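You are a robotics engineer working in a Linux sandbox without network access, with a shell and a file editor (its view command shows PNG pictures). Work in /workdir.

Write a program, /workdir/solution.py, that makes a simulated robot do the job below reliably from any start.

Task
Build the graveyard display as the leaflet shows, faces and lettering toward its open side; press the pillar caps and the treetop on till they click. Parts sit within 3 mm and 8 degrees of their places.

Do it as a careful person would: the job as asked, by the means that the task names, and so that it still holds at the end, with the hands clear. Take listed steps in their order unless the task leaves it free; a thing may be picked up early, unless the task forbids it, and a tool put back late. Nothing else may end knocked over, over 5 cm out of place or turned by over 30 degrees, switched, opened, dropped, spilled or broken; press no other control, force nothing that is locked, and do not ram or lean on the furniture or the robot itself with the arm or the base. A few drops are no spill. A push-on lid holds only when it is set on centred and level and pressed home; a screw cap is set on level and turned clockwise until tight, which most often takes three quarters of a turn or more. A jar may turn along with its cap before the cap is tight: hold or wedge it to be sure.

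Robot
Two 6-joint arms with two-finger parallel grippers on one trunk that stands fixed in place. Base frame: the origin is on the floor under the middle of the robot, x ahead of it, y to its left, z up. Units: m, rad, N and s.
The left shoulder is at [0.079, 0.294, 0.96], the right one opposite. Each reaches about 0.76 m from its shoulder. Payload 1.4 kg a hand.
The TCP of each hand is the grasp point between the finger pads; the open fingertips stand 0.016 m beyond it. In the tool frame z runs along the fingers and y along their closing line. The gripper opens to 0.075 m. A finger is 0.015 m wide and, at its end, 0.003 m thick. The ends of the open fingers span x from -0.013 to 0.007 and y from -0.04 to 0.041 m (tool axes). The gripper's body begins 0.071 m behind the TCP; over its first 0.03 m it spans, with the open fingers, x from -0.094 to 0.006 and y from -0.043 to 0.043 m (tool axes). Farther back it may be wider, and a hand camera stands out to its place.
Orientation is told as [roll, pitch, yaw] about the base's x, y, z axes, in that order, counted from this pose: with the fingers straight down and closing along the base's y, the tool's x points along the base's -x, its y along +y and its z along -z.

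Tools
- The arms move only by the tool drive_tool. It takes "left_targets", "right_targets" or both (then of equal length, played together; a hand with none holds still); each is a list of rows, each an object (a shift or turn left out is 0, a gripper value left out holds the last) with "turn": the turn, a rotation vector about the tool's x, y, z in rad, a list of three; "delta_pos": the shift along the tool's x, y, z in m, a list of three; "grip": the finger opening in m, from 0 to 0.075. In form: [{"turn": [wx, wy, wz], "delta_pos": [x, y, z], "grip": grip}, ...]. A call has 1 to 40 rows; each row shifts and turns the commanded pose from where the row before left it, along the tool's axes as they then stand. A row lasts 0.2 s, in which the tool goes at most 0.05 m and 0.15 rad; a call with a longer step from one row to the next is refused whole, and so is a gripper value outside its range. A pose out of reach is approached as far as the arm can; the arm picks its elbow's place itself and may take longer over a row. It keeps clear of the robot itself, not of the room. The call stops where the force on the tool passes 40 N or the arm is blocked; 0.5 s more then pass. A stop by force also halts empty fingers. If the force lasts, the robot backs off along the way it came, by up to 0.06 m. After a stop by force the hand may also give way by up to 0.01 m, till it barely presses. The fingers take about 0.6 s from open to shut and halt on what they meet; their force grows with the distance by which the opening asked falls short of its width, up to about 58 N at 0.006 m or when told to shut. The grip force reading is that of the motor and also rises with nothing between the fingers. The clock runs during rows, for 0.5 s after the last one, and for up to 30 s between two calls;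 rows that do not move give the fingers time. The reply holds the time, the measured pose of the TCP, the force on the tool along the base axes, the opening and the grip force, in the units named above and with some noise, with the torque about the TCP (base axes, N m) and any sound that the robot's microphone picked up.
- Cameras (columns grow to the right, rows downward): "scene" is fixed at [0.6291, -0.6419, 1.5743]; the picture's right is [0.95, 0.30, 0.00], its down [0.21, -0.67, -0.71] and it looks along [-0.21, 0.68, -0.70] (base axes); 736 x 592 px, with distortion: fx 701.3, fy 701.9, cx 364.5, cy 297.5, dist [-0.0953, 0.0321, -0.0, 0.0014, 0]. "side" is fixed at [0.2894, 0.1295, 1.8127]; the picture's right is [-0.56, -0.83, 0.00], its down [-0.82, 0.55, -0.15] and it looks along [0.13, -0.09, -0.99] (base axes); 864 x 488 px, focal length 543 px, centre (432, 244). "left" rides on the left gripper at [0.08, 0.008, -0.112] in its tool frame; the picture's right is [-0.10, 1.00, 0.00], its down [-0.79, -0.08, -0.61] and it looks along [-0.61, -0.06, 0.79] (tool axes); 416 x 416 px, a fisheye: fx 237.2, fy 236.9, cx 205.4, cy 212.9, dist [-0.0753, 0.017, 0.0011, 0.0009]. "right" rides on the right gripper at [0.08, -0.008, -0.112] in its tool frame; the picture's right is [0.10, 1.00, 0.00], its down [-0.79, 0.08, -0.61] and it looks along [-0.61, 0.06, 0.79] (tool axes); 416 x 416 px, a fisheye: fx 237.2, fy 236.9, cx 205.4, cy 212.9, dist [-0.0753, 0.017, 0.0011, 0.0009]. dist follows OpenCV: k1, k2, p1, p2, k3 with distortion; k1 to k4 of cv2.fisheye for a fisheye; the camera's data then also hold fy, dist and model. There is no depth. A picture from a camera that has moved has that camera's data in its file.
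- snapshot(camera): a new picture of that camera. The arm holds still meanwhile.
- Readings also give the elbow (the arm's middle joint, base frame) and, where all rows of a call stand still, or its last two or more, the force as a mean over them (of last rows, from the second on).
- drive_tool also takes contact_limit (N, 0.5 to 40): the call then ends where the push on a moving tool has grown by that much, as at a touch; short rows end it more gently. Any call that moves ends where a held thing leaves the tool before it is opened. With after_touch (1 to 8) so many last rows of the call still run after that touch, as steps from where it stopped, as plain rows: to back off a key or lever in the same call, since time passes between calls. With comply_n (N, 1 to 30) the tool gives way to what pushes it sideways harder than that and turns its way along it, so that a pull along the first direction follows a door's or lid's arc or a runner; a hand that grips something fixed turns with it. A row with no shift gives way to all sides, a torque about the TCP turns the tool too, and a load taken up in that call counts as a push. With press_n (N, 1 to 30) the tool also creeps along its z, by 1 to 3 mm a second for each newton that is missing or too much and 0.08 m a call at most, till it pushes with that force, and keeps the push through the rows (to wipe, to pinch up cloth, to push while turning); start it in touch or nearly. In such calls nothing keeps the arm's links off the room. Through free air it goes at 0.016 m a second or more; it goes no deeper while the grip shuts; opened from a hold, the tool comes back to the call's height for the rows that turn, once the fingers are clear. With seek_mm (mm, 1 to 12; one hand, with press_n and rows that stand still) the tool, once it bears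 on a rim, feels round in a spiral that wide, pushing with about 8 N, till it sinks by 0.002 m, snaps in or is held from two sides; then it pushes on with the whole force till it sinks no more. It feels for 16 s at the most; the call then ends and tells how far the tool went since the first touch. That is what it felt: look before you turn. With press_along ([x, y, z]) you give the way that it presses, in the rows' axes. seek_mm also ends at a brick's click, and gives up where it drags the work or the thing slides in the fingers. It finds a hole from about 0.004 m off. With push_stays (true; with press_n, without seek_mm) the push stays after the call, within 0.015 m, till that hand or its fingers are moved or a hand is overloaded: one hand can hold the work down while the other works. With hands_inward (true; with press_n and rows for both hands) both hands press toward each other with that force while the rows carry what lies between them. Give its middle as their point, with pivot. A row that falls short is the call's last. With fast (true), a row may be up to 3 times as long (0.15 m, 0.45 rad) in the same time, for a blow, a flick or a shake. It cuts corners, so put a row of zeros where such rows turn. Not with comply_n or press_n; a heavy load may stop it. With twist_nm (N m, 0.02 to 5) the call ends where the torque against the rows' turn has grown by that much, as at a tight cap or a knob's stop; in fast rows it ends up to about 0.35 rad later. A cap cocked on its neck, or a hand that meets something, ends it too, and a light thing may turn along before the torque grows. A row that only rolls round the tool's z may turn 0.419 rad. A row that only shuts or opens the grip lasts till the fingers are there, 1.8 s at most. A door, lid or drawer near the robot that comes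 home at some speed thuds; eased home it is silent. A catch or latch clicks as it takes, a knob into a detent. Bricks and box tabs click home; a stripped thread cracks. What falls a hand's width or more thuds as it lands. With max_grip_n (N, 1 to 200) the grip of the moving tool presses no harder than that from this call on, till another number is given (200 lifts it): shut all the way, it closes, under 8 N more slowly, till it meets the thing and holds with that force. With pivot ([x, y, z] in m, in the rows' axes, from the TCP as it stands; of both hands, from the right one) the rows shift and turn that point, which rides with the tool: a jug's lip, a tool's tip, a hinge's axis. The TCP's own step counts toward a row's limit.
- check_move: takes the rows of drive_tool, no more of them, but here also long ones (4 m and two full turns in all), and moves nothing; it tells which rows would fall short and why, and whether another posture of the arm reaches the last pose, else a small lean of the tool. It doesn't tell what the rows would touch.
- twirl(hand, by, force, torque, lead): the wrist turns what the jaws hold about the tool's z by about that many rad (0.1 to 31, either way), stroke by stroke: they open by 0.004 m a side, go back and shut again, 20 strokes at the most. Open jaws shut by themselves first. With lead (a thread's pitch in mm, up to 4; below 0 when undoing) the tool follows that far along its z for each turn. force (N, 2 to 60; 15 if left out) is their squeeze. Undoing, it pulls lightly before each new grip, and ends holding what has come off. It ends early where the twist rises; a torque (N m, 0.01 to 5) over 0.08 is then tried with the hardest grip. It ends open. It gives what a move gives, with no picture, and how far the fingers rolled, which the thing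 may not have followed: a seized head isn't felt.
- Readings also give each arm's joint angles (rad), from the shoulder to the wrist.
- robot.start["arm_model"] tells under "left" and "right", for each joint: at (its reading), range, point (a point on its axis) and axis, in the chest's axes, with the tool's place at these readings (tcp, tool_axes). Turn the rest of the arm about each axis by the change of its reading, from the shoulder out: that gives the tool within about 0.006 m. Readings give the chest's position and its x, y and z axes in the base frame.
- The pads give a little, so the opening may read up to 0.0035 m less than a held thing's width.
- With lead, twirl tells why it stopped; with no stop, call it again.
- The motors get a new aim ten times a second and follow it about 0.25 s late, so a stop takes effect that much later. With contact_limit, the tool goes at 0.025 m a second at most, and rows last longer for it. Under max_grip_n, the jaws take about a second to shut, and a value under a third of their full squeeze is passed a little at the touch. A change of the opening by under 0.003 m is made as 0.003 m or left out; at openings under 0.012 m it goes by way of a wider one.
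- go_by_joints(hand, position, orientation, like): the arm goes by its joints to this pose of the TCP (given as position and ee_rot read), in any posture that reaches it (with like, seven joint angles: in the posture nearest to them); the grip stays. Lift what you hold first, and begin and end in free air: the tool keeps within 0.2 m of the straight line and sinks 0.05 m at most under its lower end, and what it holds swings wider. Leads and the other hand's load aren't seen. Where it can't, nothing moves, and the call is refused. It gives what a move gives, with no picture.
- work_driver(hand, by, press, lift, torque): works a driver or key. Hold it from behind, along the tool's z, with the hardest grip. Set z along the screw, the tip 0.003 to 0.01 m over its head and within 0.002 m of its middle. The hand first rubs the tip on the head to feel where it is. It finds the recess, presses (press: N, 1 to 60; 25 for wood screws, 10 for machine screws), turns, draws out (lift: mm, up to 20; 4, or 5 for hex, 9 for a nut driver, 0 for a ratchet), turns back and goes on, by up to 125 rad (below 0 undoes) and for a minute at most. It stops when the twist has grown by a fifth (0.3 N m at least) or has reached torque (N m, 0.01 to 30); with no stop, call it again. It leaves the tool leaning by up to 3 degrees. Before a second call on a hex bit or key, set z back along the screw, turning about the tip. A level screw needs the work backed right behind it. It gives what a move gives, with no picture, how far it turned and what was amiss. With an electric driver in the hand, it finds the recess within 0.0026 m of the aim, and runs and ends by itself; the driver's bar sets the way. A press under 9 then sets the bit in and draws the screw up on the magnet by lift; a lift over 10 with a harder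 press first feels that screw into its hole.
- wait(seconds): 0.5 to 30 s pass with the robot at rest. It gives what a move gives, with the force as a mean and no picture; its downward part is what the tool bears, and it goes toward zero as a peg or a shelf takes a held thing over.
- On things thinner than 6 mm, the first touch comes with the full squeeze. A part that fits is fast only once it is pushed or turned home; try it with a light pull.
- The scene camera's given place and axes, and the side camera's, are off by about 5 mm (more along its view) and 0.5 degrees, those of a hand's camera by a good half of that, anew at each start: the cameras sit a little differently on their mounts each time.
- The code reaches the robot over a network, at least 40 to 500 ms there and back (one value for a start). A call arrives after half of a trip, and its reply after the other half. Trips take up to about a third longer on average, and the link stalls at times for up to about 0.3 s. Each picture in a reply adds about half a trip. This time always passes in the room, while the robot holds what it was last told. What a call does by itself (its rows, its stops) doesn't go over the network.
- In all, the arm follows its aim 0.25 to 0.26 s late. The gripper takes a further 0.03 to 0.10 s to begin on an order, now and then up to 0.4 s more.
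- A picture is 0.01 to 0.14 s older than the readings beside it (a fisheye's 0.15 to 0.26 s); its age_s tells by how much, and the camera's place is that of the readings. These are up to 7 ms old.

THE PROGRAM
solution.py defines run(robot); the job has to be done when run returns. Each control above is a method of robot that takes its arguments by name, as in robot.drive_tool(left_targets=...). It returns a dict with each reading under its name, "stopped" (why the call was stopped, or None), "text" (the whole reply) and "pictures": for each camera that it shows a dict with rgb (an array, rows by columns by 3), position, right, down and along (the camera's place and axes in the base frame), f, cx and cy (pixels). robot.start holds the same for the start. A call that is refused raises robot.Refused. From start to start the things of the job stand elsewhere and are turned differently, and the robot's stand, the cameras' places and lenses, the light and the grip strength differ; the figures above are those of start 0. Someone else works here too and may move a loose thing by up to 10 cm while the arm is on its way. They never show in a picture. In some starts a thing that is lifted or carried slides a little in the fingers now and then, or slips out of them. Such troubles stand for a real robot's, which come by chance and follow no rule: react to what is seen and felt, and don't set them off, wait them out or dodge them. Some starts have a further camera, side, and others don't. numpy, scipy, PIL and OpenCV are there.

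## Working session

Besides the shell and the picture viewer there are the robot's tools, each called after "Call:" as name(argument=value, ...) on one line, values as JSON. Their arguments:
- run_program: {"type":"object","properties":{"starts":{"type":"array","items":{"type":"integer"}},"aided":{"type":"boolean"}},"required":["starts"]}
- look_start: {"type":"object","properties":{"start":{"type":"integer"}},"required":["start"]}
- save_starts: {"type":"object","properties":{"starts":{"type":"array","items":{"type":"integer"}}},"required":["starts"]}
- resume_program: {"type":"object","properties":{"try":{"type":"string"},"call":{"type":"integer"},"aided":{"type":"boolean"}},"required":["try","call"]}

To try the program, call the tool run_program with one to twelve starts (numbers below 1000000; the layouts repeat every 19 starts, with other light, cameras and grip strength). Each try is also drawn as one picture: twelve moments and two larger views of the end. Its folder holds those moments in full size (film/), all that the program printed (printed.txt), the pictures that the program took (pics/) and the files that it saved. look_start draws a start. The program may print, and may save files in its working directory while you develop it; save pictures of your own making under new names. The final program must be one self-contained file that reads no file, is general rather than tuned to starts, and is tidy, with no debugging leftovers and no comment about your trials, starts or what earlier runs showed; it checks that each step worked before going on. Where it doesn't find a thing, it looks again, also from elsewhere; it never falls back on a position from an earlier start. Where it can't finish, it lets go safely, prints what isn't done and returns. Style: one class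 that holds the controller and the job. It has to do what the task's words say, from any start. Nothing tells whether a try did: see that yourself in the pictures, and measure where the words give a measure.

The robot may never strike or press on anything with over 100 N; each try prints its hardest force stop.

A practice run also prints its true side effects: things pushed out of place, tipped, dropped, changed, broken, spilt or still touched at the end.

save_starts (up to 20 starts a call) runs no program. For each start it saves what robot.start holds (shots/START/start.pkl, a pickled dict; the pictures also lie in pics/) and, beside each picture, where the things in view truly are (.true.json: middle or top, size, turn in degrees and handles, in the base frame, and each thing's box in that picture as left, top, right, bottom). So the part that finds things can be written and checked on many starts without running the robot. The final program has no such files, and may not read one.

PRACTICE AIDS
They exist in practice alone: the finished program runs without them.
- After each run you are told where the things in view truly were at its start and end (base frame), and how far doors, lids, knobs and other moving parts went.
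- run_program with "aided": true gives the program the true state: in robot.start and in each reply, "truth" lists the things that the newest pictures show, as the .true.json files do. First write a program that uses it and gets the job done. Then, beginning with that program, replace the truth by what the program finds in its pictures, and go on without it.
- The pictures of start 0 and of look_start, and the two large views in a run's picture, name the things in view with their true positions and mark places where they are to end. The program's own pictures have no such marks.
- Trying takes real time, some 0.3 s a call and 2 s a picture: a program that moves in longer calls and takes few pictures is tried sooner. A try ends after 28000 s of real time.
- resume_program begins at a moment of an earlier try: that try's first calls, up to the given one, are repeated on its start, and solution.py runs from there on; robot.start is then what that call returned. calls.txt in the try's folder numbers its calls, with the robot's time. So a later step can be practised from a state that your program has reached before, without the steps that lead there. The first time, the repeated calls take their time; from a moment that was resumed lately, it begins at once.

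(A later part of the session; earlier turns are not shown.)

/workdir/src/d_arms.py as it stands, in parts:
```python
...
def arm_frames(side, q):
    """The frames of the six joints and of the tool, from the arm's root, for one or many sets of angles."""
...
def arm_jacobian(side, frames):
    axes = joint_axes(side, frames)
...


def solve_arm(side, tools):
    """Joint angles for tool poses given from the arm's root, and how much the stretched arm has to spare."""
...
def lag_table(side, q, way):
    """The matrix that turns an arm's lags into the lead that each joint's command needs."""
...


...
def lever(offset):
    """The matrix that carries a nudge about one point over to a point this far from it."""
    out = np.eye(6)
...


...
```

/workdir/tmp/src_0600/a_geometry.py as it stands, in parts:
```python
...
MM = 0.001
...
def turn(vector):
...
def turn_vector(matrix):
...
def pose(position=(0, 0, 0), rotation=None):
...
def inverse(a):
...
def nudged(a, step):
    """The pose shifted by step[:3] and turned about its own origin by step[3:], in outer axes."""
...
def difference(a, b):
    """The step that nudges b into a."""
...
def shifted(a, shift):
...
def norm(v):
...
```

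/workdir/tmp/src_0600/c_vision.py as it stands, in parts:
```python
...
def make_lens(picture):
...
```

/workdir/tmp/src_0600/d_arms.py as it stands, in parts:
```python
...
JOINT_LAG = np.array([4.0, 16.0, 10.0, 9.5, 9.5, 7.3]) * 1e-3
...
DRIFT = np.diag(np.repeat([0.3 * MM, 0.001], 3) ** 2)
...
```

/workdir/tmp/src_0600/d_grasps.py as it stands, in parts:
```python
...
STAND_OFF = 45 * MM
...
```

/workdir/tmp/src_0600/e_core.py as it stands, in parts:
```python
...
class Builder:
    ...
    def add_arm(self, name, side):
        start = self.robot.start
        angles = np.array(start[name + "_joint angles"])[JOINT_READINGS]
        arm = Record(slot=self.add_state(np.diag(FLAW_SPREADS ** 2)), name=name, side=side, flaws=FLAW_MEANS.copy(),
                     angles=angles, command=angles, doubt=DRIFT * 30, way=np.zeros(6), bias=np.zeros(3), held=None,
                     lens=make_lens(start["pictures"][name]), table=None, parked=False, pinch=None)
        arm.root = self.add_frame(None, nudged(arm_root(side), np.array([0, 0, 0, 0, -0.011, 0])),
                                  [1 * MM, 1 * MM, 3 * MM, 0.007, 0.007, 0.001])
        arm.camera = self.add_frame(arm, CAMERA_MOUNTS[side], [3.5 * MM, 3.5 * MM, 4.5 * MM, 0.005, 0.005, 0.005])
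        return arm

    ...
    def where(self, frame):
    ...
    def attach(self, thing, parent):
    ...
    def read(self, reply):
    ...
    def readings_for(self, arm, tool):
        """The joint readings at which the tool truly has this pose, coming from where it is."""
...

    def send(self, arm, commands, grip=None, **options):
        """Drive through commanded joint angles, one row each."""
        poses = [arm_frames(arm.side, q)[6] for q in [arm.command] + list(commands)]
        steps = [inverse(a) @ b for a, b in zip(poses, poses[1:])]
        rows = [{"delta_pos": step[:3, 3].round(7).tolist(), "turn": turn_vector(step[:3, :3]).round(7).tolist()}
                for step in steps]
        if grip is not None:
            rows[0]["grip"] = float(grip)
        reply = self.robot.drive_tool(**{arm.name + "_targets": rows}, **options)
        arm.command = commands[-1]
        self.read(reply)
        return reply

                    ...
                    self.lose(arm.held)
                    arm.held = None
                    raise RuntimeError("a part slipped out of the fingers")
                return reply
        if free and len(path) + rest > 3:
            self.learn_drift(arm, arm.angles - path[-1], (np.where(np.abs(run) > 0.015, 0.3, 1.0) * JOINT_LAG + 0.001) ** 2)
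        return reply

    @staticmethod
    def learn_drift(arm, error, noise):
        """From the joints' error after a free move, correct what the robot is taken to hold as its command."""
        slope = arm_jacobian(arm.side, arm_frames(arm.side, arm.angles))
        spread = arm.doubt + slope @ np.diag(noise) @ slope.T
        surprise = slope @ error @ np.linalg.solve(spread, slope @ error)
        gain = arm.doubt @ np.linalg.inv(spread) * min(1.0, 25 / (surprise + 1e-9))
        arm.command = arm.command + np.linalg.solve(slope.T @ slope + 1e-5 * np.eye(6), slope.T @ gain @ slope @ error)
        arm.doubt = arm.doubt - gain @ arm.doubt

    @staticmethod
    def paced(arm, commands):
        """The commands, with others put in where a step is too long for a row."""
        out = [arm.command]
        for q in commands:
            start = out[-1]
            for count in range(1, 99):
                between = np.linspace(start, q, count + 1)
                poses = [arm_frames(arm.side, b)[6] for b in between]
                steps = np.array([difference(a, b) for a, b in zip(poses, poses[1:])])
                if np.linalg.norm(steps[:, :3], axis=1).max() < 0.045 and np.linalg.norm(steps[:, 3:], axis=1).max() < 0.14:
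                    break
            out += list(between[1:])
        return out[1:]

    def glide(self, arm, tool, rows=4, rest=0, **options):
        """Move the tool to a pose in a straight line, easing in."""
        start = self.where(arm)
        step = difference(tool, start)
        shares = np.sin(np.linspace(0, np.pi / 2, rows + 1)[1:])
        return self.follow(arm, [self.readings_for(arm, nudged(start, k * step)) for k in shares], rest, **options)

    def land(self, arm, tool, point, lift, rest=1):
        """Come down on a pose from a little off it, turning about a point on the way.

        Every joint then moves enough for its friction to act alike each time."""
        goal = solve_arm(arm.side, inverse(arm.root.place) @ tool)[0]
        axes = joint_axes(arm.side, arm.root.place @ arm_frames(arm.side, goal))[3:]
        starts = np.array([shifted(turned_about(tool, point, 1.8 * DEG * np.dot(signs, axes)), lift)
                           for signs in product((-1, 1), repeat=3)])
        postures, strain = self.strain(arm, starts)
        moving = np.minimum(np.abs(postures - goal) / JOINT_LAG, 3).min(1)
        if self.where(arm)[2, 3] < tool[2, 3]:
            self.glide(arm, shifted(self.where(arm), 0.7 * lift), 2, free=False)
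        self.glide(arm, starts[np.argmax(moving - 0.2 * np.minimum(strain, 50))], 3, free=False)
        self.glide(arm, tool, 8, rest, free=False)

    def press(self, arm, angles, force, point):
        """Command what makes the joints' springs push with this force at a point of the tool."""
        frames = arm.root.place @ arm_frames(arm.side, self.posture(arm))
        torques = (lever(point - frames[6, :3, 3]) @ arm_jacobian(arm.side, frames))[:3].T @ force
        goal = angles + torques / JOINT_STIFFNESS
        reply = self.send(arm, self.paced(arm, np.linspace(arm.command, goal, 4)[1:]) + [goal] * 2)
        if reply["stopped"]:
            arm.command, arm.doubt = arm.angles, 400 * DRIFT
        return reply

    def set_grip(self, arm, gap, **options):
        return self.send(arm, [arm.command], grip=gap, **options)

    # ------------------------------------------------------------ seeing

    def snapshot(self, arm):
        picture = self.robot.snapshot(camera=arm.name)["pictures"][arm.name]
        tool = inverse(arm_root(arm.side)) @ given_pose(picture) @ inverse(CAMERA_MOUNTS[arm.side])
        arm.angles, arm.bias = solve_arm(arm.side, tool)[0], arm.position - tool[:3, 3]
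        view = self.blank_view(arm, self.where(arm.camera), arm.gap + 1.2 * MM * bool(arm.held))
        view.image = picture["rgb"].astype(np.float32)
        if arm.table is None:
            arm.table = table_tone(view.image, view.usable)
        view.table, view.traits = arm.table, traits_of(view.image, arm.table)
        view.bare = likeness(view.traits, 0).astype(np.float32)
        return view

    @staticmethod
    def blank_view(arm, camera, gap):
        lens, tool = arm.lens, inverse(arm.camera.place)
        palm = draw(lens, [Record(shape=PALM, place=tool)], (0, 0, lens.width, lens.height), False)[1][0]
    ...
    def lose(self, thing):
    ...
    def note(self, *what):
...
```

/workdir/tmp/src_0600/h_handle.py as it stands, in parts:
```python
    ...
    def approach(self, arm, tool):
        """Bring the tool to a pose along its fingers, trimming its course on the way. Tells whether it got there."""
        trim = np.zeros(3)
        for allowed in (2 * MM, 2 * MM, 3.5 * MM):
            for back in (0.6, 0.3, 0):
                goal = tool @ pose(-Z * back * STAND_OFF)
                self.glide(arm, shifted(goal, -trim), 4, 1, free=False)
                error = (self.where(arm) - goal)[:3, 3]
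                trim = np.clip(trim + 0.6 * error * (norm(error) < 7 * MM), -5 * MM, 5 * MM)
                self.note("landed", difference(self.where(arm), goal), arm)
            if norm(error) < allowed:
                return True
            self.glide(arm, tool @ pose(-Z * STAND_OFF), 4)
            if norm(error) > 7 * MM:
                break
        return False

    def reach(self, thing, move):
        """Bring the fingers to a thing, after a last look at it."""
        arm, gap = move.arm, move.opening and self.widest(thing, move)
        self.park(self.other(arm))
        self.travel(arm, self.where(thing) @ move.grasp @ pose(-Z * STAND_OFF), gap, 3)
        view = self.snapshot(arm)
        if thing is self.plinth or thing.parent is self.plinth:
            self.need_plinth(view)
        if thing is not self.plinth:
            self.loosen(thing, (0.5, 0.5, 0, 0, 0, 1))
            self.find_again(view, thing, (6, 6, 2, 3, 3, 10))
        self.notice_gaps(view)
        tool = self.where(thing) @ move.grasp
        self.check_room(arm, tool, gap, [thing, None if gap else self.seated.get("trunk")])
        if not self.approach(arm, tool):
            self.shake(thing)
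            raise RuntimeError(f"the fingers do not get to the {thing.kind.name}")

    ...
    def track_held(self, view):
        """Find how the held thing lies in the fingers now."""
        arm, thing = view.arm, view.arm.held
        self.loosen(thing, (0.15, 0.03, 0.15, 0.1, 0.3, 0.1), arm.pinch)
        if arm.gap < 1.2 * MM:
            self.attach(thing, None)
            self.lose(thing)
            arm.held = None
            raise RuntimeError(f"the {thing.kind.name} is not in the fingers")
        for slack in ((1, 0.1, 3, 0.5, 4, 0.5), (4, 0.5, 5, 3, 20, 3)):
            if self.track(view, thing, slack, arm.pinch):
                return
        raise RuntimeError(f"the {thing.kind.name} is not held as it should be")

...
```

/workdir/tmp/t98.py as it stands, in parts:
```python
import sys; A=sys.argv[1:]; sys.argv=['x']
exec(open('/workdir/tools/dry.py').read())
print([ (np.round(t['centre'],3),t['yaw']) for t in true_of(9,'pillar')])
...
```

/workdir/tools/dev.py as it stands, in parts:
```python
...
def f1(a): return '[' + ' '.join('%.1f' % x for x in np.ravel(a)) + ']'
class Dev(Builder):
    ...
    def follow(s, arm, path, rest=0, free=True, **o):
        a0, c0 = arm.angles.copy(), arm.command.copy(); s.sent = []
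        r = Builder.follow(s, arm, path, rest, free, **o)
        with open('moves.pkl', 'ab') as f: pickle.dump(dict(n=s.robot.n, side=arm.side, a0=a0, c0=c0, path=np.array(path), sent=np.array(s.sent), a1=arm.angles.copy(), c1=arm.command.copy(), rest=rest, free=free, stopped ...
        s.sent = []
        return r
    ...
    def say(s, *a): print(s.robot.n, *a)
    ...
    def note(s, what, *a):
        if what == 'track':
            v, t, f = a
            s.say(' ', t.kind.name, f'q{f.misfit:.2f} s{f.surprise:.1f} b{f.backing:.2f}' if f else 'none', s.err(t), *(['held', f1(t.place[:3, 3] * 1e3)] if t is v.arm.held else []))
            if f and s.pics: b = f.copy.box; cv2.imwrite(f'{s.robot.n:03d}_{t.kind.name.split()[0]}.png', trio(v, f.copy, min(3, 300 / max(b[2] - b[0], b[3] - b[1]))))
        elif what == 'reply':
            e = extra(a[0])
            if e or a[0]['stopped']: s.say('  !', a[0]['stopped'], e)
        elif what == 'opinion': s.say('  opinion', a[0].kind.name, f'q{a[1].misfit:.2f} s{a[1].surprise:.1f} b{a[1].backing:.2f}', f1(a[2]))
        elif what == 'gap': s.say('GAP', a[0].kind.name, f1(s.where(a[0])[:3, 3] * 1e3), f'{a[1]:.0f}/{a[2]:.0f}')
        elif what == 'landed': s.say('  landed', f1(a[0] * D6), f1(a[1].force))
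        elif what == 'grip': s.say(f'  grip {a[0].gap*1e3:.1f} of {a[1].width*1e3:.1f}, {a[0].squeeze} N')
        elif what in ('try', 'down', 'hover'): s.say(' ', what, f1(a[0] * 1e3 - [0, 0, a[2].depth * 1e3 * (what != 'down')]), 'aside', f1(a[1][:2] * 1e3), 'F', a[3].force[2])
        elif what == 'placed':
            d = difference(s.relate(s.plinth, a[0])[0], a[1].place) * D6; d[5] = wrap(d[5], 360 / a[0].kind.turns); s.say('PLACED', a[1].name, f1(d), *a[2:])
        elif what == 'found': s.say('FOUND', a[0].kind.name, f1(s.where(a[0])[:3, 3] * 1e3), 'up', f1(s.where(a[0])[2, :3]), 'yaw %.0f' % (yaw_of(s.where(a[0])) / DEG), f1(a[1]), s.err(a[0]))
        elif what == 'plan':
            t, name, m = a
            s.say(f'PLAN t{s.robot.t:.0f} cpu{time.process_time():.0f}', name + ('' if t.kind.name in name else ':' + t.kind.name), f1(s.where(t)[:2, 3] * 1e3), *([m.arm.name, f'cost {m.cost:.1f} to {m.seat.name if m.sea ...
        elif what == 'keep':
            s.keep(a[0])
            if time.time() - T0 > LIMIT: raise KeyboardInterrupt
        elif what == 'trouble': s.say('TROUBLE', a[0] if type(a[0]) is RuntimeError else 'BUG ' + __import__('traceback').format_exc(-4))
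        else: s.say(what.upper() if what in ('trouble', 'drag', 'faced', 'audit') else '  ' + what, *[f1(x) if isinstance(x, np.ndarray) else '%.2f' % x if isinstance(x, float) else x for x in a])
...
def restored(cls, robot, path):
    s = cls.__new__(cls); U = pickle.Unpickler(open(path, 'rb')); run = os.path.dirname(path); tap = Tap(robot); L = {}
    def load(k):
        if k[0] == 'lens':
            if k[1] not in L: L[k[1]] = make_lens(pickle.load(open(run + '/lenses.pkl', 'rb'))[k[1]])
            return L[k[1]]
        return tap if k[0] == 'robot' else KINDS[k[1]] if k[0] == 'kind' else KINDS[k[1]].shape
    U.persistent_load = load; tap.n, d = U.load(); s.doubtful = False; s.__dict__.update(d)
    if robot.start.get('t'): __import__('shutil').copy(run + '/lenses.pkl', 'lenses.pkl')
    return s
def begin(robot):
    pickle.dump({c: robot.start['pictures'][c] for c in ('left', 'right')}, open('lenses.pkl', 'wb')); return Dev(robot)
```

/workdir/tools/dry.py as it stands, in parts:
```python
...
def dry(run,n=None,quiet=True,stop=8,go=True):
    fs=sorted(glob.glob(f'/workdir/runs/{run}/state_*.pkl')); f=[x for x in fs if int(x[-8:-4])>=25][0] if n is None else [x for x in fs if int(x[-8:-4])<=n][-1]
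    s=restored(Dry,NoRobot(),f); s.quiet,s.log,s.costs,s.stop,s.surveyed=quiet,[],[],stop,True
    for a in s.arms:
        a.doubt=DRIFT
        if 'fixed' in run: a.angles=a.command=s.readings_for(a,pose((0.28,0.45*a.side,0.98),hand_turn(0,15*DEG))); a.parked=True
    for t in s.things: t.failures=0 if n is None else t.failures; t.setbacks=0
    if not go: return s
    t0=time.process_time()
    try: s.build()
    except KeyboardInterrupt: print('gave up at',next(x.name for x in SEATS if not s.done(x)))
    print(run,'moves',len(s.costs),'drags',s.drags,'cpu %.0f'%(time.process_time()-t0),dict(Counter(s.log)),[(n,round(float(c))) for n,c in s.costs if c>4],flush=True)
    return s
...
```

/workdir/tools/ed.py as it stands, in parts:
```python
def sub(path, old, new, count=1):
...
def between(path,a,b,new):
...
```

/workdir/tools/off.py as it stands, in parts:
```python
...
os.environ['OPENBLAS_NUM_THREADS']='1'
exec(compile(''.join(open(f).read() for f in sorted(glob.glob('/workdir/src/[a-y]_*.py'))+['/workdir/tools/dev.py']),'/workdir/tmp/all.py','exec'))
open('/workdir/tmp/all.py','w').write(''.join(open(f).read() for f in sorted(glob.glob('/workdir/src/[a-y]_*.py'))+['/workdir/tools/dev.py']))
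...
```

```bash
cd /workdir && PYTHONPATH=tools python - <<'E'
from ed import *
sub('e_core.py','''                     angles=angles, command=angles, doubt=DRIFT * 30, way=np.zeros(6), bias=np.zeros(3), held=None,
                     lens=make_lens(start["pictures"][name]), table=None, parked=False, pinch=None)
''','''                     angles=angles, way=np.zeros(6), bias=np.zeros(3), held=None, pinch=None, parked=False,
                     lags=LAG_MEANS.copy(), doubt=np.diag(np.r_[np.zeros(6), LAG_SPREADS] ** 2), surprise=0,
                     lens=make_lens(start["pictures"][name]), table=None)
        self.rebase(arm, angles, 3)
''')
between('e_core.py','    def send(self, arm, commands','    @staticmethod\n    def paced','''    @staticmethod
    def rebase(arm, command, doubt):
        """Take it that the robot holds this command, give or take so many times its usual noise."""
        arm.command, arm.aim = command, arm_frames(arm.side, command)[6]
        back = lever(-arm.aim[:3, 3])
        arm.doubt[:6] = arm.doubt[:, :6] = 0
        arm.doubt[:6, :6] = doubt ** 2 * back @ AIM_NOISE @ back.T

    def send(self, arm, commands, grip=None, **options):
        """Drive through commanded joint angles, one row each. Rows count to four decimals only."""
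        rows, aim = [], arm.aim
        for q in commands:
            step = inverse(aim) @ arm_frames(arm.side, q)[6]
            shift, spin = step[:3, 3].round(4), turn_vector(step[:3, :3]).round(4)
            rows.append({"delta_pos": shift.tolist(), "turn": spin.tolist()})
            aim = aim @ pose(shift, turn(spin))
        if grip is not None:
            rows[0]["grip"] = float(grip)
        reply = self.robot.drive_tool(**{arm.name + "_targets": rows}, **options)
        arm.command, arm.aim = commands[-1], aim
        self.read(reply)
        self.note("reply", reply)
        reply["cut short"] = bool(reply["stopped"]) or "out of reach" in reply["text"]
        if reply["cut short"]:
            self.rebase(arm, arm.angles + arm.way * JOINT_LAG * (not reply["stopped"]), 12)
        if arm.held and "left the tool" in reply["text"]:
            self.drop(arm)
        return reply

    def drop(self, arm):
        thing, arm.held = arm.held, None
        self.attach(thing, None)
        self.lose(thing)
        raise RuntimeError(f"the {thing.kind.name} has slipped out of the fingers")

    def follow(self, arm, path, rest=0, free=True, **options):
        """Move along joint readings, one row each, leading each joint by its friction."""
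        commands, way, reached = [], np.zeros(6), [arm.angles]
        for i, q in enumerate(path):
            ahead = path[min(i + 2, len(path) - 1)] - reached[-1]
            way = np.where(np.abs(ahead) > 0.0015, np.sign(ahead), way)
            reached.append(np.where(way * (q - reached[-1]) > 0, q, reached[-1]))
            commands.append(q + lag_table(arm.side, q, way) @ arm.lags)
        commands = self.paced(arm, commands) + commands[-1:] * rest
        for first in range(0, len(commands), 40):
            if self.send(arm, commands[first:first + 40], **options)["cut short"]:
                return
        if free and len(path) + rest > 3:
            self.learn_lags(arm, way, way * (reached[-1] - reached[-8:][0]) > 0.004)

    def learn_lags(self, arm, way, sliding):
        """From where a free move ends, correct the joints' lags and the pose that the robot is taken to aim at."""
        frames = arm_frames(arm.side, arm.angles)
        slope, table = arm_jacobian(arm.side, frames), lag_table(arm.side, arm.angles, way)
        effect = np.hstack([-lever(frames[6, :3, 3]), slope @ table])
        error = difference(arm.aim, frames[6]) - slope @ table @ arm.lags
        noise = slope @ np.diag((np.where(sliding, 0.15, 0.7) * JOINT_LAG + 0.001) ** 2) @ slope.T + AIM_NOISE
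        surprise = error @ np.linalg.solve(effect @ arm.doubt @ effect.T + noise, error)
        if min(surprise, arm.surprise) > 40:
            self.rebase(arm, arm.command, 12)
        spread = effect @ arm.doubt @ effect.T + noise
        gain = arm.doubt @ effect.T @ np.linalg.inv(spread) * min(1.0, 12 / (error @ np.linalg.solve(spread, error)))
        step = gain @ error
        self.note("lag", error, surprise, arm)
        arm.aim, arm.lags = pose(step[:3], turn(step[3:6])) @ arm.aim, arm.lags + step[6:]
        arm.command, arm.surprise = solve_arm(arm.side, arm.aim)[0], surprise
        arm.doubt -= gain @ effect @ arm.doubt
        arm.doubt[:6, :6] += 0.002 * AIM_NOISE

''')
sub('e_core.py','''        return self.follow(arm, [self.readings_for(arm, nudged(start, k * step)) for k in shares], rest, **options)''','''        self.follow(arm, [self.readings_for(arm, nudged(start, k * step)) for k in shares], rest, **options)''')
sub('e_core.py','''        reply = self.send(arm, self.paced(arm, np.linspace(arm.command, goal, 4)[1:]) + [goal] * 2)
        if reply["stopped"]:
            arm.command, arm.doubt = arm.angles, 400 * DRIFT
        return reply
''','''        return self.send(arm, self.paced(arm, np.linspace(arm.command, goal, 4)[1:]) + [goal] * 2)
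''')
between('h_handle.py','        trim = np.zeros(3)\n        for allowed','    def reach(','''        trim = np.zeros(3)
        for allowed in (2 * MM, 2.2 * MM, 3.5 * MM):
            self.glide(arm, shifted(tool, -trim), 7, 1, free=False)
            error = (self.where(arm) - tool)[:3, 3]
            self.note("landed", difference(self.where(arm), tool), arm)
            if norm(error) < allowed:
                return True
            self.glide(arm, tool @ pose(-Z * STAND_OFF), 4)
            if norm(error) > 7 * MM:
                break
            trim += 0.4 * error
        return False

''')
sub('h_handle.py','''"""Bring the tool to a pose along its fingers, trimming its course on the way. Tells whether it got there."""''','''"""Bring the tool to a pose along its fingers, anew if it lands beside it. Tells whether it got there."""''')
sub('h_handle.py','''            self.attach(thing, None)
            self.lose(thing)
            arm.held = None
            raise RuntimeError(f"the {thing.kind.name} is not in the fingers")
''','''            self.drop(arm)
''')
sub('/workdir/tools/dev.py',"stopped=r['stopped'], ","lags=arm.lags.copy(), ")
sub('/workdir/tools/dev.py',"        elif what == 'opinion'","""        elif what == 'lag':
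            if a[1] > 25: s.say('  lag', f1(a[0] * 1e3), 's%.0f' % a[1])
        elif what == 'opinion'""")
sub('/workdir/tools/dev.py',"s.__dict__.update(d)\n","""s.__dict__.update(d)
    for a in s.arms:
        if not hasattr(a, 'aim'): a.lags, a.doubt, a.surprise = LAG_MEANS.copy(), np.diag(np.r_[np.zeros(6), LAG_SPREADS] ** 2), 0; s.rebase(a, a.command, 4)
""")
sub('/workdir/tools/dry.py',"        a.doubt=DRIFT\n","")
E
grep -n "follow(\|glide(.*)\[\|= self.glide\|= self.follow" src/*.py; cat tools/dry.py; sed -n 1,315p src/f_find.py
```

```text
src/e_core.py:190:    def follow(self, arm, path, rest=0, free=True, **options):
src/e_core.py:244:        self.follow(arm, [self.readings_for(arm, nudged(start, k * step)) for k in shares], rest, **options)
src/h_handle.py:20:        self.follow(arm, path, rest, **({} if gap is None else {"grip": gap}))
src/h_handle.py:217:            self.glide(arm, shifted(aim, Z * (height - offset()[2] + (self.where(arm) - aim)[2, 3])), rows, rest, free=False)
exec(open('/workdir/tools/off.py').read())
os.chdir('/workdir/tmp/out')
class Dry(Dev):
    quiet=True
    def follow(s,arm,path,rest=0,free=True,**o):
        arm.angles=arm.command=path[-1]; s.robot.n+=1
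        if o.get('grip') is not None: arm.gap=o['grip']
        return {'stopped':None}
    def send(s,arm,commands,grip=None,**o):
        if grip is not None: arm.gap=grip or s.width
    def pinch(s,thing,move): s.width=move.width; Builder.pinch(s,thing,move)
    def snapshot(s,arm): return None
    def track(s,*a): return True
    def track_held(s,*a): pass
    def watch_plinth(s,v): return True
    def notice_gaps(s,v): pass
    def inspect(s,t):
        if t.signs[36]>t.signs[0]+.3 and t.kind.name=='headstone': t.place=t.place@FACE_SPINS[36]
        t.faced=True
    def audit(s): pass
    def search(s,t): t.searches+=1
    def keep(s,tag): pass
    def click(s,*a): return True
    def insert(s,thing,seat,move):
        arm=move.arm; goal=s.seat_pose(seat)@pose(rotation=s.seat_pose(seat)[:3,:3].T@(move.tool@inverse(move.held))[:3,:3])@inverse(thing.place)
        s.travel(arm,shifted(goal,Z*(seat.depth+HOVER))); s.check_room(arm,goal,move.width,[thing]); s.glide(arm,goal); thing.fast=seat.kind.name=='cap'
    def note(s,what,*a):
        if what=='trouble':
            s.log.append((str(a[0]) if type(a[0]) is RuntimeError else __import__('traceback').format_exc(-3))+':'+(s.busy.kind.name if s.busy else ''))
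            if len(s.log)>s.stop: raise KeyboardInterrupt
        if what=='plan': s.costs.append((a[1],a[2].cost))
        if what in('plan','trouble','drag','handle','fork') and not s.quiet: Dev.note(s,what,*a)
def dry(run,n=None,quiet=True,stop=8,go=True):
    fs=sorted(glob.glob(f'/workdir/runs/{run}/state_*.pkl')); f=[x for x in fs if int(x[-8:-4])>=25][0] if n is None else [x for x in fs if int(x[-8:-4])<=n][-1]
    s=restored(Dry,NoRobot(),f); s.quiet,s.log,s.costs,s.stop,s.surveyed=quiet,[],[],stop,True
    for a in s.arms:
        if 'fixed' in run: a.angles=a.command=s.readings_for(a,pose((0.28,0.45*a.side,0.98),hand_turn(0,15*DEG))); a.parked=True
    for t in s.things: t.failures=0 if n is None else t.failures; t.setbacks=0
    if not go: return s
    t0=time.process_time()
    try: s.build()
    except KeyboardInterrupt: print('gave up at',next(x.name for x in SEATS if not s.done(x)))
    print(run,'moves',len(s.costs),'drags',s.drags,'cpu %.0f'%(time.process_time()-t0),dict(Counter(s.log)),[(n,round(float(c))) for n,c in s.costs if c>4],flush=True)
    return s
RUNS={k:f'fixed{k}' for k in range(19)}
def why(s,t,st=None,top=6):
    g=grasp_table(t.kind); st=st or s.source_station(t,g); obs=s.obstacles([t]); names=['beam','furn']+[x.kind.name for x in s.things if x is not t and not x.lost]
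    print(t.kind.name,f1(st.place[:3,3]*1e3),'up',f1(st.place[2,:3]),'yaw %.0f'%(yaw_of(st.place)/DEG),'hopeful',np.isfinite(st.costs).sum((1,2)))
    for i,arm in enumerate(s.arms):
        I=np.argwhere(np.isfinite(st.costs[i])); I=I[s.chance.permutation(len(I))[:400]]; rows=[]
        for f,v in I:
            T=st.place@g.tools[f,v]; P,strain=s.strain(arm,approaches(T[None],st.rise)[:,0]); rows.append((s.room_for(arm,P,g.openings[f,v],obs).min()-9*np.isinf(strain.max()),f,v,T,P,strain))
        rows.sort(key=lambda r:-r[0]); seen=set()
        for r,f,v,T,P,strain in rows:
            k=(round(lean_of(T),1),round(np.arctan2(T[1,2],T[0,2]),1))
            if k in seen or len(seen)>=top: continue
            seen.add(k); own=s.room_for(arm,P,g.openings[f,v],[])
            print('  ',arm.name,'tilt %.0f bear %.0f z%.0f'%(180-lean_of(T)/DEG,np.arctan2(T[1,2],T[0,2])/DEG,apply(g.held[f,v],g.spots[f])[2]*1e3),'strain %.1f %.1f'%(strain[0],strain.max()),'tab %.1f'%(own.min()*1e3),[(n,round(float(q.min())*1e3),int(q.argmin())) for n,o in zip(names,obs) for q in [s.room_for(arm,P,g.openings[f,v],[o])] if q.min()<min(own.min()-1e-4,.003)][:3])
def route_why(s,arm,goal,gap):
    other=s.other(arm); names=['beam','furn']+[x.kind.name for x in s.things if x is not arm.held and not x.lost]+['other']
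    obs=s.obstacles([arm.held])+[s.arm_obstacle(other,s.posture(other),other.gap,0.03)]; load=apply(arm.held.place,arm.held.kind.points) if arm.held else None
    for nm,q in (('start',s.posture(arm)),('goal',goal)):
        T=arm.root.place@arm_frames(arm.side,q)[6]; own=s.room_for(arm,q[None],gap,[],False,load,.03)[0]
        print('   ',arm.name,nm,f1(T[:3,3]*1e3),'tilt %.0f'%(180-lean_of(T)/DEG),q.round(2),'held' if arm.held else '','gap %.0f own %.0f'%(gap*1e3,own*1e3),[(n,round(float(r)*1e3)) for n,o in zip(names,obs) for r in s.room_for(arm,q[None],gap,[o],False,load,.03) if r<min(own,.02)-1e-4])
def _route(s,arm,goal,gap,strictness):
    r=Builder.route(s,arm,goal,gap,strictness)
    if r is None and strictness<.31 and len(s.log)<2: route_why(s,arm,goal,gap)
    return r
Dry.route=_route
if __name__=='__main__' and 'dry.py' in sys.argv[0]:
    for k in [int(x) for x in sys.argv[1:] if x!='v'] or RUNS: dry(RUNS[k],quiet='v' not in sys.argv)
    # ------------------------------------------------------------ finding things

    def survey(self):
        """Find the bench and everything on it, and learn the arms' flaws on the way."""
        for arm in self.arms:
            self.park(arm)
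        views, need = [], None
        for arm in self.arms:
            views.append(self.overview(arm))
            self.find_leaflet(views)
            cells = self.ground(0.02)
            need = np.ones(len(cells))[:, None] * np.ones(len(SIDES)) if need is None else need
            views += islice(self.views_of(cells, need, [arm]), 7)
            self.find_leaflet(views)
            self.park(arm)
        for thing, share in self.discover(views, False):
            if thing.parent is None and share < 0.6:
                self.lose(thing)
        if any(thing.lost for thing in self.parts):
            self.discover(views, True)
        self.surveyed = True

    def overview(self, arm):
        """A view from high up in which the plinth and the bench are recognised."""
        for number, (bearing, tilt) in enumerate(((-40, 25), (-25, 35), (-55, 25), (-35, 10))):
            place = arm_root(arm.side)[:3, 3] + rot_z(arm.side * bearing * DEG) @ (0.32, 0, 0.02)
            self.travel(arm, pose(place, hand_turn(arm.side * (bearing + 15) * DEG, tilt * DEG)), WIDE, 3)
            view = self.snapshot(arm)
            if number == 0:
                self.study_hand(view)
            if self.watch_plinth(view) and (not self.rack.lost or self.find_bench(view)):
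                return self.observe(view, False)
        raise RuntimeError("the plinth and the bench are not in sight")

    def watch_plinth(self, view):
        """Track the plinth in a view, or look for it anew. Tells whether the view shows it."""
        if not self.plinth.lost:
            expect(view, self.scene(view, self.parts + [self.plinth]))
            if self.in_sight(view, self.plinth) < 1500 or view.pose[2, 3] < TABLE + LOW_VIEW:
                return False
            self.loosen(self.plinth, (0.1, 0.1, 0, 0, 0, 0.05))
            if self.track(view, self.plinth, (5, 5, 0, 0, 0, 3)):
                return True
        dots, self.plinth.lost = self.plinth.kind.dots, True
        expect(view, self.scene(view, self.parts))
        grid = np.array([pose((x, y, TABLE)) for x in np.arange(0.24, 0.84, 0.03) for y in np.arange(-0.45, 0.5, 0.03)])
        starts = best_of([view], dots, grid, 1) @ FACE_SPINS[:18:6]
        place = best_of([view], dots, climb([view], dots, starts, sliding(25, 15), self.chance, 30), 1)
        place = best_of([view], dots, climb([view], dots, place @ FACE_SPINS[::18], tumbling(4, 2), self.chance, 40), 1)[0]
        gain, covered, _ = support([view], dots, place[None])[:, 0]
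        if gain < 0.35 * covered or covered < 2500:
            return False
        self.reset(self.plinth, None, pose((*place[:2, 3], TABLE), rot_z(yaw_of(place))), (25, 25, 0, 0, 0, 4))
        self.plinth.lost = not self.track(view, self.plinth, (5, 5, 0, 0, 0, 3))
        return not self.plinth.lost

    def find_bench(self, view):
        """Find the table with its rack and stand, on which the plinth lies."""
        expect(view, self.scene(view))
        view.explained[:] = 0.5
        middle = self.where(self.plinth)[:3, 3]
        grid = np.array([pose(middle, rot_z(yaw * DEG)) @ pose((-x, -y, 0)) for yaw in range(-170, 0, 10)
                         for x in np.arange(0, 0.45, 0.03) for y in np.arange(-0.16, 0.06, 0.03)])
        places = climb([view], LANDMARKS, best_of([view], LANDMARKS, grid, 6), sliding(15, 4), self.chance, 24)
        place = best_of([view], LANDMARKS, places, 1)
        gain, covered, _ = support([view], LANDMARKS, place)[:, 0]
        self.note("bench", place[0, :3, 3] * 1e3, yaw_of(place[0]) / DEG, gain, covered)
        if gain < 0.1 * covered:
            return False
        self.reset(self.rack, None, place[0], (5, 5, 0, 0, 0, 1.5))
        self.reset(self.stand, None, place[0] @ STAND_ON_BENCH, (6, 6, 0, 0, 0, 2))
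        return True

    def find_leaflet(self, views):
        self.recall(views, [self.leaflet])
        starts = self.where(self.rack) @ np.array([pose((x, 0.095, 0)) for x in (0.14, 0.22)])
        places = climb(views, LEAFLET_FOOT, starts, sliding(20, 2), self.chance, 20, 10)
        self.reset(self.leaflet, None, best_of(views, LEAFLET_FOOT, places, 1)[0], (3, 3, 0, 0, 0, 1))

    def recall(self, views, without=()):
        """Bring earlier views up to date with what is known now."""
        for view in views:
            view.pose = self.where(self.rack) @ view.from_rack
            expect(view, self.scene(view, without))

    def observe(self, view, with_plinth=True):
        """Learn from a view what it tells of the known things."""
        if with_plinth:
            self.watch_plinth(view)
        for holder in (self.rack, self.stand):
            self.adopt([view], self.seat_guesses([slot for slot in SLOTS if getattr(self, slot.base) is holder]))
            expect(view, self.scene(view, self.parts + [holder]))
            if self.in_sight(view, holder) > 1000:
                self.track(view, holder, (0, 0, 0, 0, 0, 0))
        self.notice_gaps(view)
        view.from_rack = self.relate(self.rack, view.arm.camera)[0]
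        return view

    def ground(self, spacing):
        """A grid of points just above the table, the plinth, the rack and the stand."""
        grid = np.stack(np.meshgrid(np.arange(-0.122, 0.56, spacing), np.arange(-0.245, 0.245, spacing), [0], indexing="ij"), -1)
        points = apply(self.where(self.rack), grid.reshape(-1, 3))
        for holder in (self.plinth, self.rack, self.stand):
            body, local = holder.shape.solids[0].corners, apply(inverse(self.where(holder)), points)
            points[np.all(np.abs(local[:, :2]) < body.max(0)[:2], 1) & (not holder.lost), 2] = TABLE + body[:, 2].max()
        return points + Z * GROUND_RISE

    def views_of(self, points, need, arms, near=0.22):
        """Yield views, each from where a camera sees most of the points from the sides that are still needed."""
        while True:
            options = [self.vantage(arm, points, need, near) for arm in arms]
            best = max(options, key=lambda option: option.worth * (1 if option.arm.parked else 1.3))
            if best.worth <= 0:
                return
            arm = best.arm
            need *= (1 - 0.85 * best.sights) * (1 - 0.4 * best.sights.max(1, keepdims=True))
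            self.park(self.other(arm))
            self.travel(arm, best.tool, None if arm.held else WIDE, 3)
            yield self.observe(self.snapshot(arm))

    def vantage(self, arm, points, need, near):
        """The best of many random poses for an arm's camera."""
        count, chance = 1500, self.chance
        aims = points[chance.choice(len(points), count, p=need.sum(1) / need.sum())]
        bearings = np.arctan2(*(aims - arm.root.place[:3, 3]).T[1::-1]) + chance.normal(0, 0.9, count)
        angles = np.c_[bearings, -chance.uniform(-0.3, 0.9, count), chance.normal(0, 0.25, count)]
        tools = np.tile(np.eye(4), (count, 1, 1))
        tools[:, :3, :3] = Rotation.from_euler("ZYX", angles).as_matrix() @ DOWNWARD
        rays = np.c_[chance.uniform(-0.5, 0.5, count), chance.uniform(-0.6, -0.1, count), np.ones(count)]
        rays *= (near * chance.uniform(0.7, 1.4, count) / np.linalg.norm(rays, axis=1))[:, None]
        tools[:, :3, 3] = aims - np.einsum("nij,nj->ni", tools[:, :3, :3], apply(arm.camera.place, rays))
        postures, strain = self.strain(arm, tools)
        lowest = TABLE + (0.095 if any(thing.lost for thing in self.things) else 0.04) + 0.05 * bool(arm.held)
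        kept = np.flatnonzero((strain < 1.2) & (tools[:, 2, 3] > lowest))[:150]
        if len(kept):
            kept = kept[self.room_for(arm, postures[kept], WIDE, self.obstacles([arm.held]), False, horizon=0.03) > 0.022]
        if not len(kept):
            return Record(arm=arm, worth=0)
        blank, heights = self.blank_view(arm, np.eye(4), WIDE), self.heights([arm.held])
        blank.nearness = np.where(blank.usable, draw(arm.lens, [blank.hand], (0, 0, arm.lens.width, arm.lens.height), False)[0][0], 1e3).ravel()
        best = Record(arm=arm, worth=0)
        for tool in tools[kept]:
            camera = tool @ arm.camera.place
            _, distances, clear = glimpse(blank, apply(inverse(camera), points).T)
            ways = (camera[:3, 3] - points) / distances[:, None]
            marks = points[:, None] + ways[:, None] * np.minimum(SIGHT_STEPS, distances[:, None])[..., None]
            clear &= np.all(heights[height_cells(marks)] < marks[..., 2], 1)
            sights = np.maximum(ways @ SIDES.T, 0) ** 3 * (clear * np.minimum(near / distances, 1) ** 2)[:, None]
            if np.sum(sights * need) > best.worth:
                best = Record(arm=arm, worth=np.sum(sights * need), tool=tool, sights=sights)
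        return best

    def heights(self, without):
        """A map of how high the known things stand."""
        heights = np.zeros((HEIGHT_CELLS, HEIGHT_CELLS))
        for thing in self.things:
            if not thing.lost and thing not in without:
                points = apply(self.where(thing), thing.kind.points)
                np.maximum.at(heights, height_cells(points), points[:, 2])
        return heights

    def odd_sites(self, views, thorough):
        """Points of the ground over which the views show something that is not known: the middles of such spots, or all."""
        ground, totals = self.ground(0.003), 0
        points = np.vstack([ground, ground + Z * 0.025]) if thorough else ground
        for view in views:
            panels = [Record(shape=thing.kind.bulk, place=inverse(view.pose) @ self.where(thing))
                      for thing in self.parts if thing.kind.name == "fence" and not thing.lost]
            barred = maximum_filter(draw(view.lens, panels, (0, 0, view.lens.width, view.lens.height), False)[1][0], 5).ravel()
            pixels, distances, clear = glimpse(view, apply(inverse(view.pose), points).T)
            vague = (barred[pixels] > 0) | (view.explained[pixels] == 0.75)
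            weights = clear / np.maximum(distances, 0.2) ** 3
            totals = totals + weights * np.where(vague, [[0], [0.15]], [1 - view.explained[pixels], np.ones(len(points))])
        odd = (totals[0] > (0.6 if thorough else 0.8) * (totals[1] + 3)).reshape(1 + thorough, GROUND_COLUMNS, -1).any(0)
        odd = blurred(odd.astype(np.float32), 2.0)
        if not thorough:
            return thinned(ground[((odd == maximum_filter(odd, 5)) & (odd > 0.45)).ravel()], 0.008) - Z * GROUND_RISE
        ground, odd = ground.reshape(*odd.shape, 3)[::2, ::2].reshape(-1, 3), maximum_filter(odd, 5)[::2, ::2].ravel()
        return ground[[k for k in np.argsort(-odd)[:250] if odd[k] > 0.4]] - Z * GROUND_RISE

    def missing(self, kind):
        return [thing for thing in self.parts if thing.kind is kind and thing.lost]

    def seat_guesses(self, seats):
        """Guesses that lost parts stand in those of the seats that are free."""
        guesses = []
        for seat in seats:
            base, kind = getattr(self, seat.base), seat.kind
            if self.missing(kind) and not base.lost and not self.occupant(seat) and all(name in self.seated for name in seat.on):
                spins = FACE_SPINS[::3] if kind.name in ("doll", "treetop") else FACE_SPINS[:1]
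                guesses += [Record(kind=kind, place=self.seat_pose(seat) @ spin, weight=1.15, base=base,
                                   spreads=(0.4, 0.4, 1, 1.5, 1.5, 8 if len(spins) > 1 else 1)) for spin in spins]
        return guesses

    def occupant(self, seat):
        """The part that stands in or just over a seat, if any."""
        middle = apply(self.where(getattr(self, seat.base)), seat.place[:3, 3])
        for thing in self.parts:
            place = self.where(thing)
            if (thing.kind is seat.kind and not thing.lost and thing.parent not in self.arms
                    and norm((place[:3, 3] - middle) * [1, 1, 0.4]) < 0.008 and lean_of(place) < 30 * DEG):
                return thing
        return None

    def site_guesses(self, views, kind, sites, ups):
        """Guesses that a part of this kind rests at one of the sites with one of these sides up (None for any)."""
        guesses, wanted = [], 4 + 3 * len(self.missing(kind))
        holders = self.obstacles([thing for thing in self.parts if thing not in self.seated.values()])
        for up in ups:
            upright = up is kind.rests[0]
            if up is None:
                turns = Rotation.random(150, random_state=self.chance).as_matrix()
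            else:
                turns = [rot_z(yaw * DEG) @ turn(least_turn(up, Z)) for yaw in np.arange(0, 360 / (kind.turns if upright else 1), 22.5)]
            places = np.array([pose(site) for site in sites])[:, None] @ np.array([resting(kind.shape, r, 0, 0, 0) for r in turns])
            gains, covered, _ = support(views, kind.dots, places.reshape(-1, 4, 4)).reshape(3, len(sites), -1)
            scores = np.maximum(gains, 0) ** 2 / (covered + 1)
            chosen = [k for k in np.argsort(-scores.max(1))[:wanted] if scores[k].max() > 0]
            if chosen:
                size = max(4, 0.2 * kind.shape.radius / MM)
                starts = places[chosen, scores[chosen].argmax(1)]
                ends = (climb(views, kind.dots, starts, tumbling(size, 14), self.chance, 40, 14) if up is None
                        else climb(views, kind.dots, starts, sliding(size, 12), self.chance))
                spreads = (3, 3, 3, 10, 10, 10) if up is None else (2, 2, 0.1, 0.1, 0.1, 6) if upright else (2, 2, 1, 6, 6, 6)
                ends = ends[clearance(carried(ends, kind.shape.middle[None]), np.zeros(1), holders) > -2 * MM]
                guesses += [Record(kind=kind, place=place, weight=0.7 if up is None else 1 if up is kind.usual else 0.8, base=None,
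                                   spreads=spreads) for place in ends]
        return guesses

    def discover(self, views, thorough, any_way=False):
        """Give the lost parts the poses that account best for what the known scene leaves unexplained.

        A quick search thinks only of parts that rest as they usually do."""
        self.recall(views)
        self.adopt(views, self.seat_guesses(SLOTS))
        sites, guesses = self.odd_sites(views, thorough), self.seat_guesses(SEATS)
        for kind in KINDS.values():
            if self.missing(kind) and len(sites):
                guesses += self.site_guesses(views, kind, sites, kind.rests + [None] * any_way if thorough else [kind.usual])
        return self.adopt(views, guesses)

    def adopt(self, views, guesses):
        """Accept the guesses that hold up, the best first. Gives the parts found, and how plainly each shows."""
        accepted = []
        for guess in guesses:
            guess.rated, guess.score = -1, np.inf
        while guesses:
            guess = guesses.pop(int(np.argmax([guess.score for guess in guesses])))
            kind, middle = guess.kind, apply(guess.place, guess.kind.shape.middle)
            if not self.missing(kind) or sum(other is kind and norm(middle - point) < 0.008 for other, point in self.mirages) > 1:
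                continue
            if guess.rated < len(accepted):
                tables = [support([view], kind.dots, JITTERS @ guess.place) for view in views]
                guess.totals = sum(table[:, table[0].argmax()] for table in tables)
                guess.rated, guess.score = len(accepted), guess.weight * guess.totals[0]
                gain, covered, alike = guess.totals
                needed = kind.vivid * max(120, 0.2 * covered) if guess.base in (None, self.plinth) else 150 - min(covered, 130)
                guesses += [guess] * bool(gain > needed and alike > 0.45 * covered)
                continue
            if guess.base is None:
                guess.place = best_turned(views, kind, guess.place, self.chance)
            thing = min(self.missing(kind), key=lambda thing: norm(self.where(thing)[:3, 3] - middle))
            self.reset(thing, guess.base, inverse(self.where(guess.base)) @ guess.place, guess.spreads)
            thing.faced = not kind.face
            self.note("found", thing, guess.totals)
            accepted.append((thing, guess.totals[0] / guess.totals[1] / kind.vivid))
            for view in views:
                expect(view, [Record(shape=kind.shape, place=inverse(view.pose) @ guess.place)], False)
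                self.read_face(view, thing)
        return accepted

    def search(self, thing):
        """Look for a lost thing: first near where it was, then all over the bench."""
        thing.searches += 1
        cells = self.ground(0.02)
        distances = np.linalg.norm(cells[:, :2] - self.where(thing)[:2, 3], axis=1)
        need = np.exp(-0.5 * (distances / (0.06 * thing.searches ** 1.5)) ** 2)[:, None] * np.ones(len(SIDES)) + 1e-4
        views = []
        for view in islice(self.views_of(cells, need, self.arms), 1 + 2 * thing.searches):
            views.append(view)
            if not thing.lost:
                break
        if not self.plinth.lost:
            self.discover(views, True, thing.searches > 1)

    def read_face(self, view, thing):
        """Gather what a view tells of where a thing's face is."""
        if not thing.faced:
            thing.signs += face_evidence(view, thing.kind, self.where(thing) @ FACE_SPINS)

    def inspect(self, thing):
        """Look at a thing from several sides, turning its model's face to where it most likely is, until that is plain."""
        middle = apply(self.where(thing), thing.shape.middle)
        options = np.arange(0, len(FACE_SPINS), 1 if thing.kind.name == "ghost" else len(FACE_SPINS) // 2)
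        for view in islice(self.views_of((middle + Z * 0.02)[None], np.ones((1, len(SIDES))), self.arms, 0.17), 4):
            self.find_again(view, thing, (6, 6, 0.3, 0.5, 0.5, 10))
            expect(view, self.scene(view))
            self.read_face(view, thing)
            best = options[blurred(np.tile(thing.signs, 3)[None], 1.0)[0, len(FACE_SPINS) + options].argmax()]
            thing.place, thing.signs = thing.place @ FACE_SPINS[best], np.roll(thing.signs, -best)
            rivals = thing.signs[options[np.abs(wrap(options, len(FACE_SPINS))) > 9]]
            self.note("signs", thing.kind.name, best * 5, thing.signs[0], rivals.max())
            if thing.signs[0] > rivals.max() + 0.35 and (len(options) == 2 or thing.signs[0] > 0.3):
                self.loosen(thing, (0.3, 0.3, 0, 0, 0, 6))
                thing.faced = self.track(view, thing, (2, 2, 0.3, 0.5, 0.5, 10))
                self.note("faced", thing.kind.name, yaw_of(self.where(thing)) / DEG)
                return

    def find_again(self, view, thing, slack):
        """Track a thing that the view must show."""
        if thing.lost or not self.track(view, thing, slack):
            self.mirages.append((thing.kind, apply(self.where(thing), thing.shape.middle)))
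            self.lose(thing)
            raise RuntimeError(f"the {thing.kind.name} is not where it was")
```

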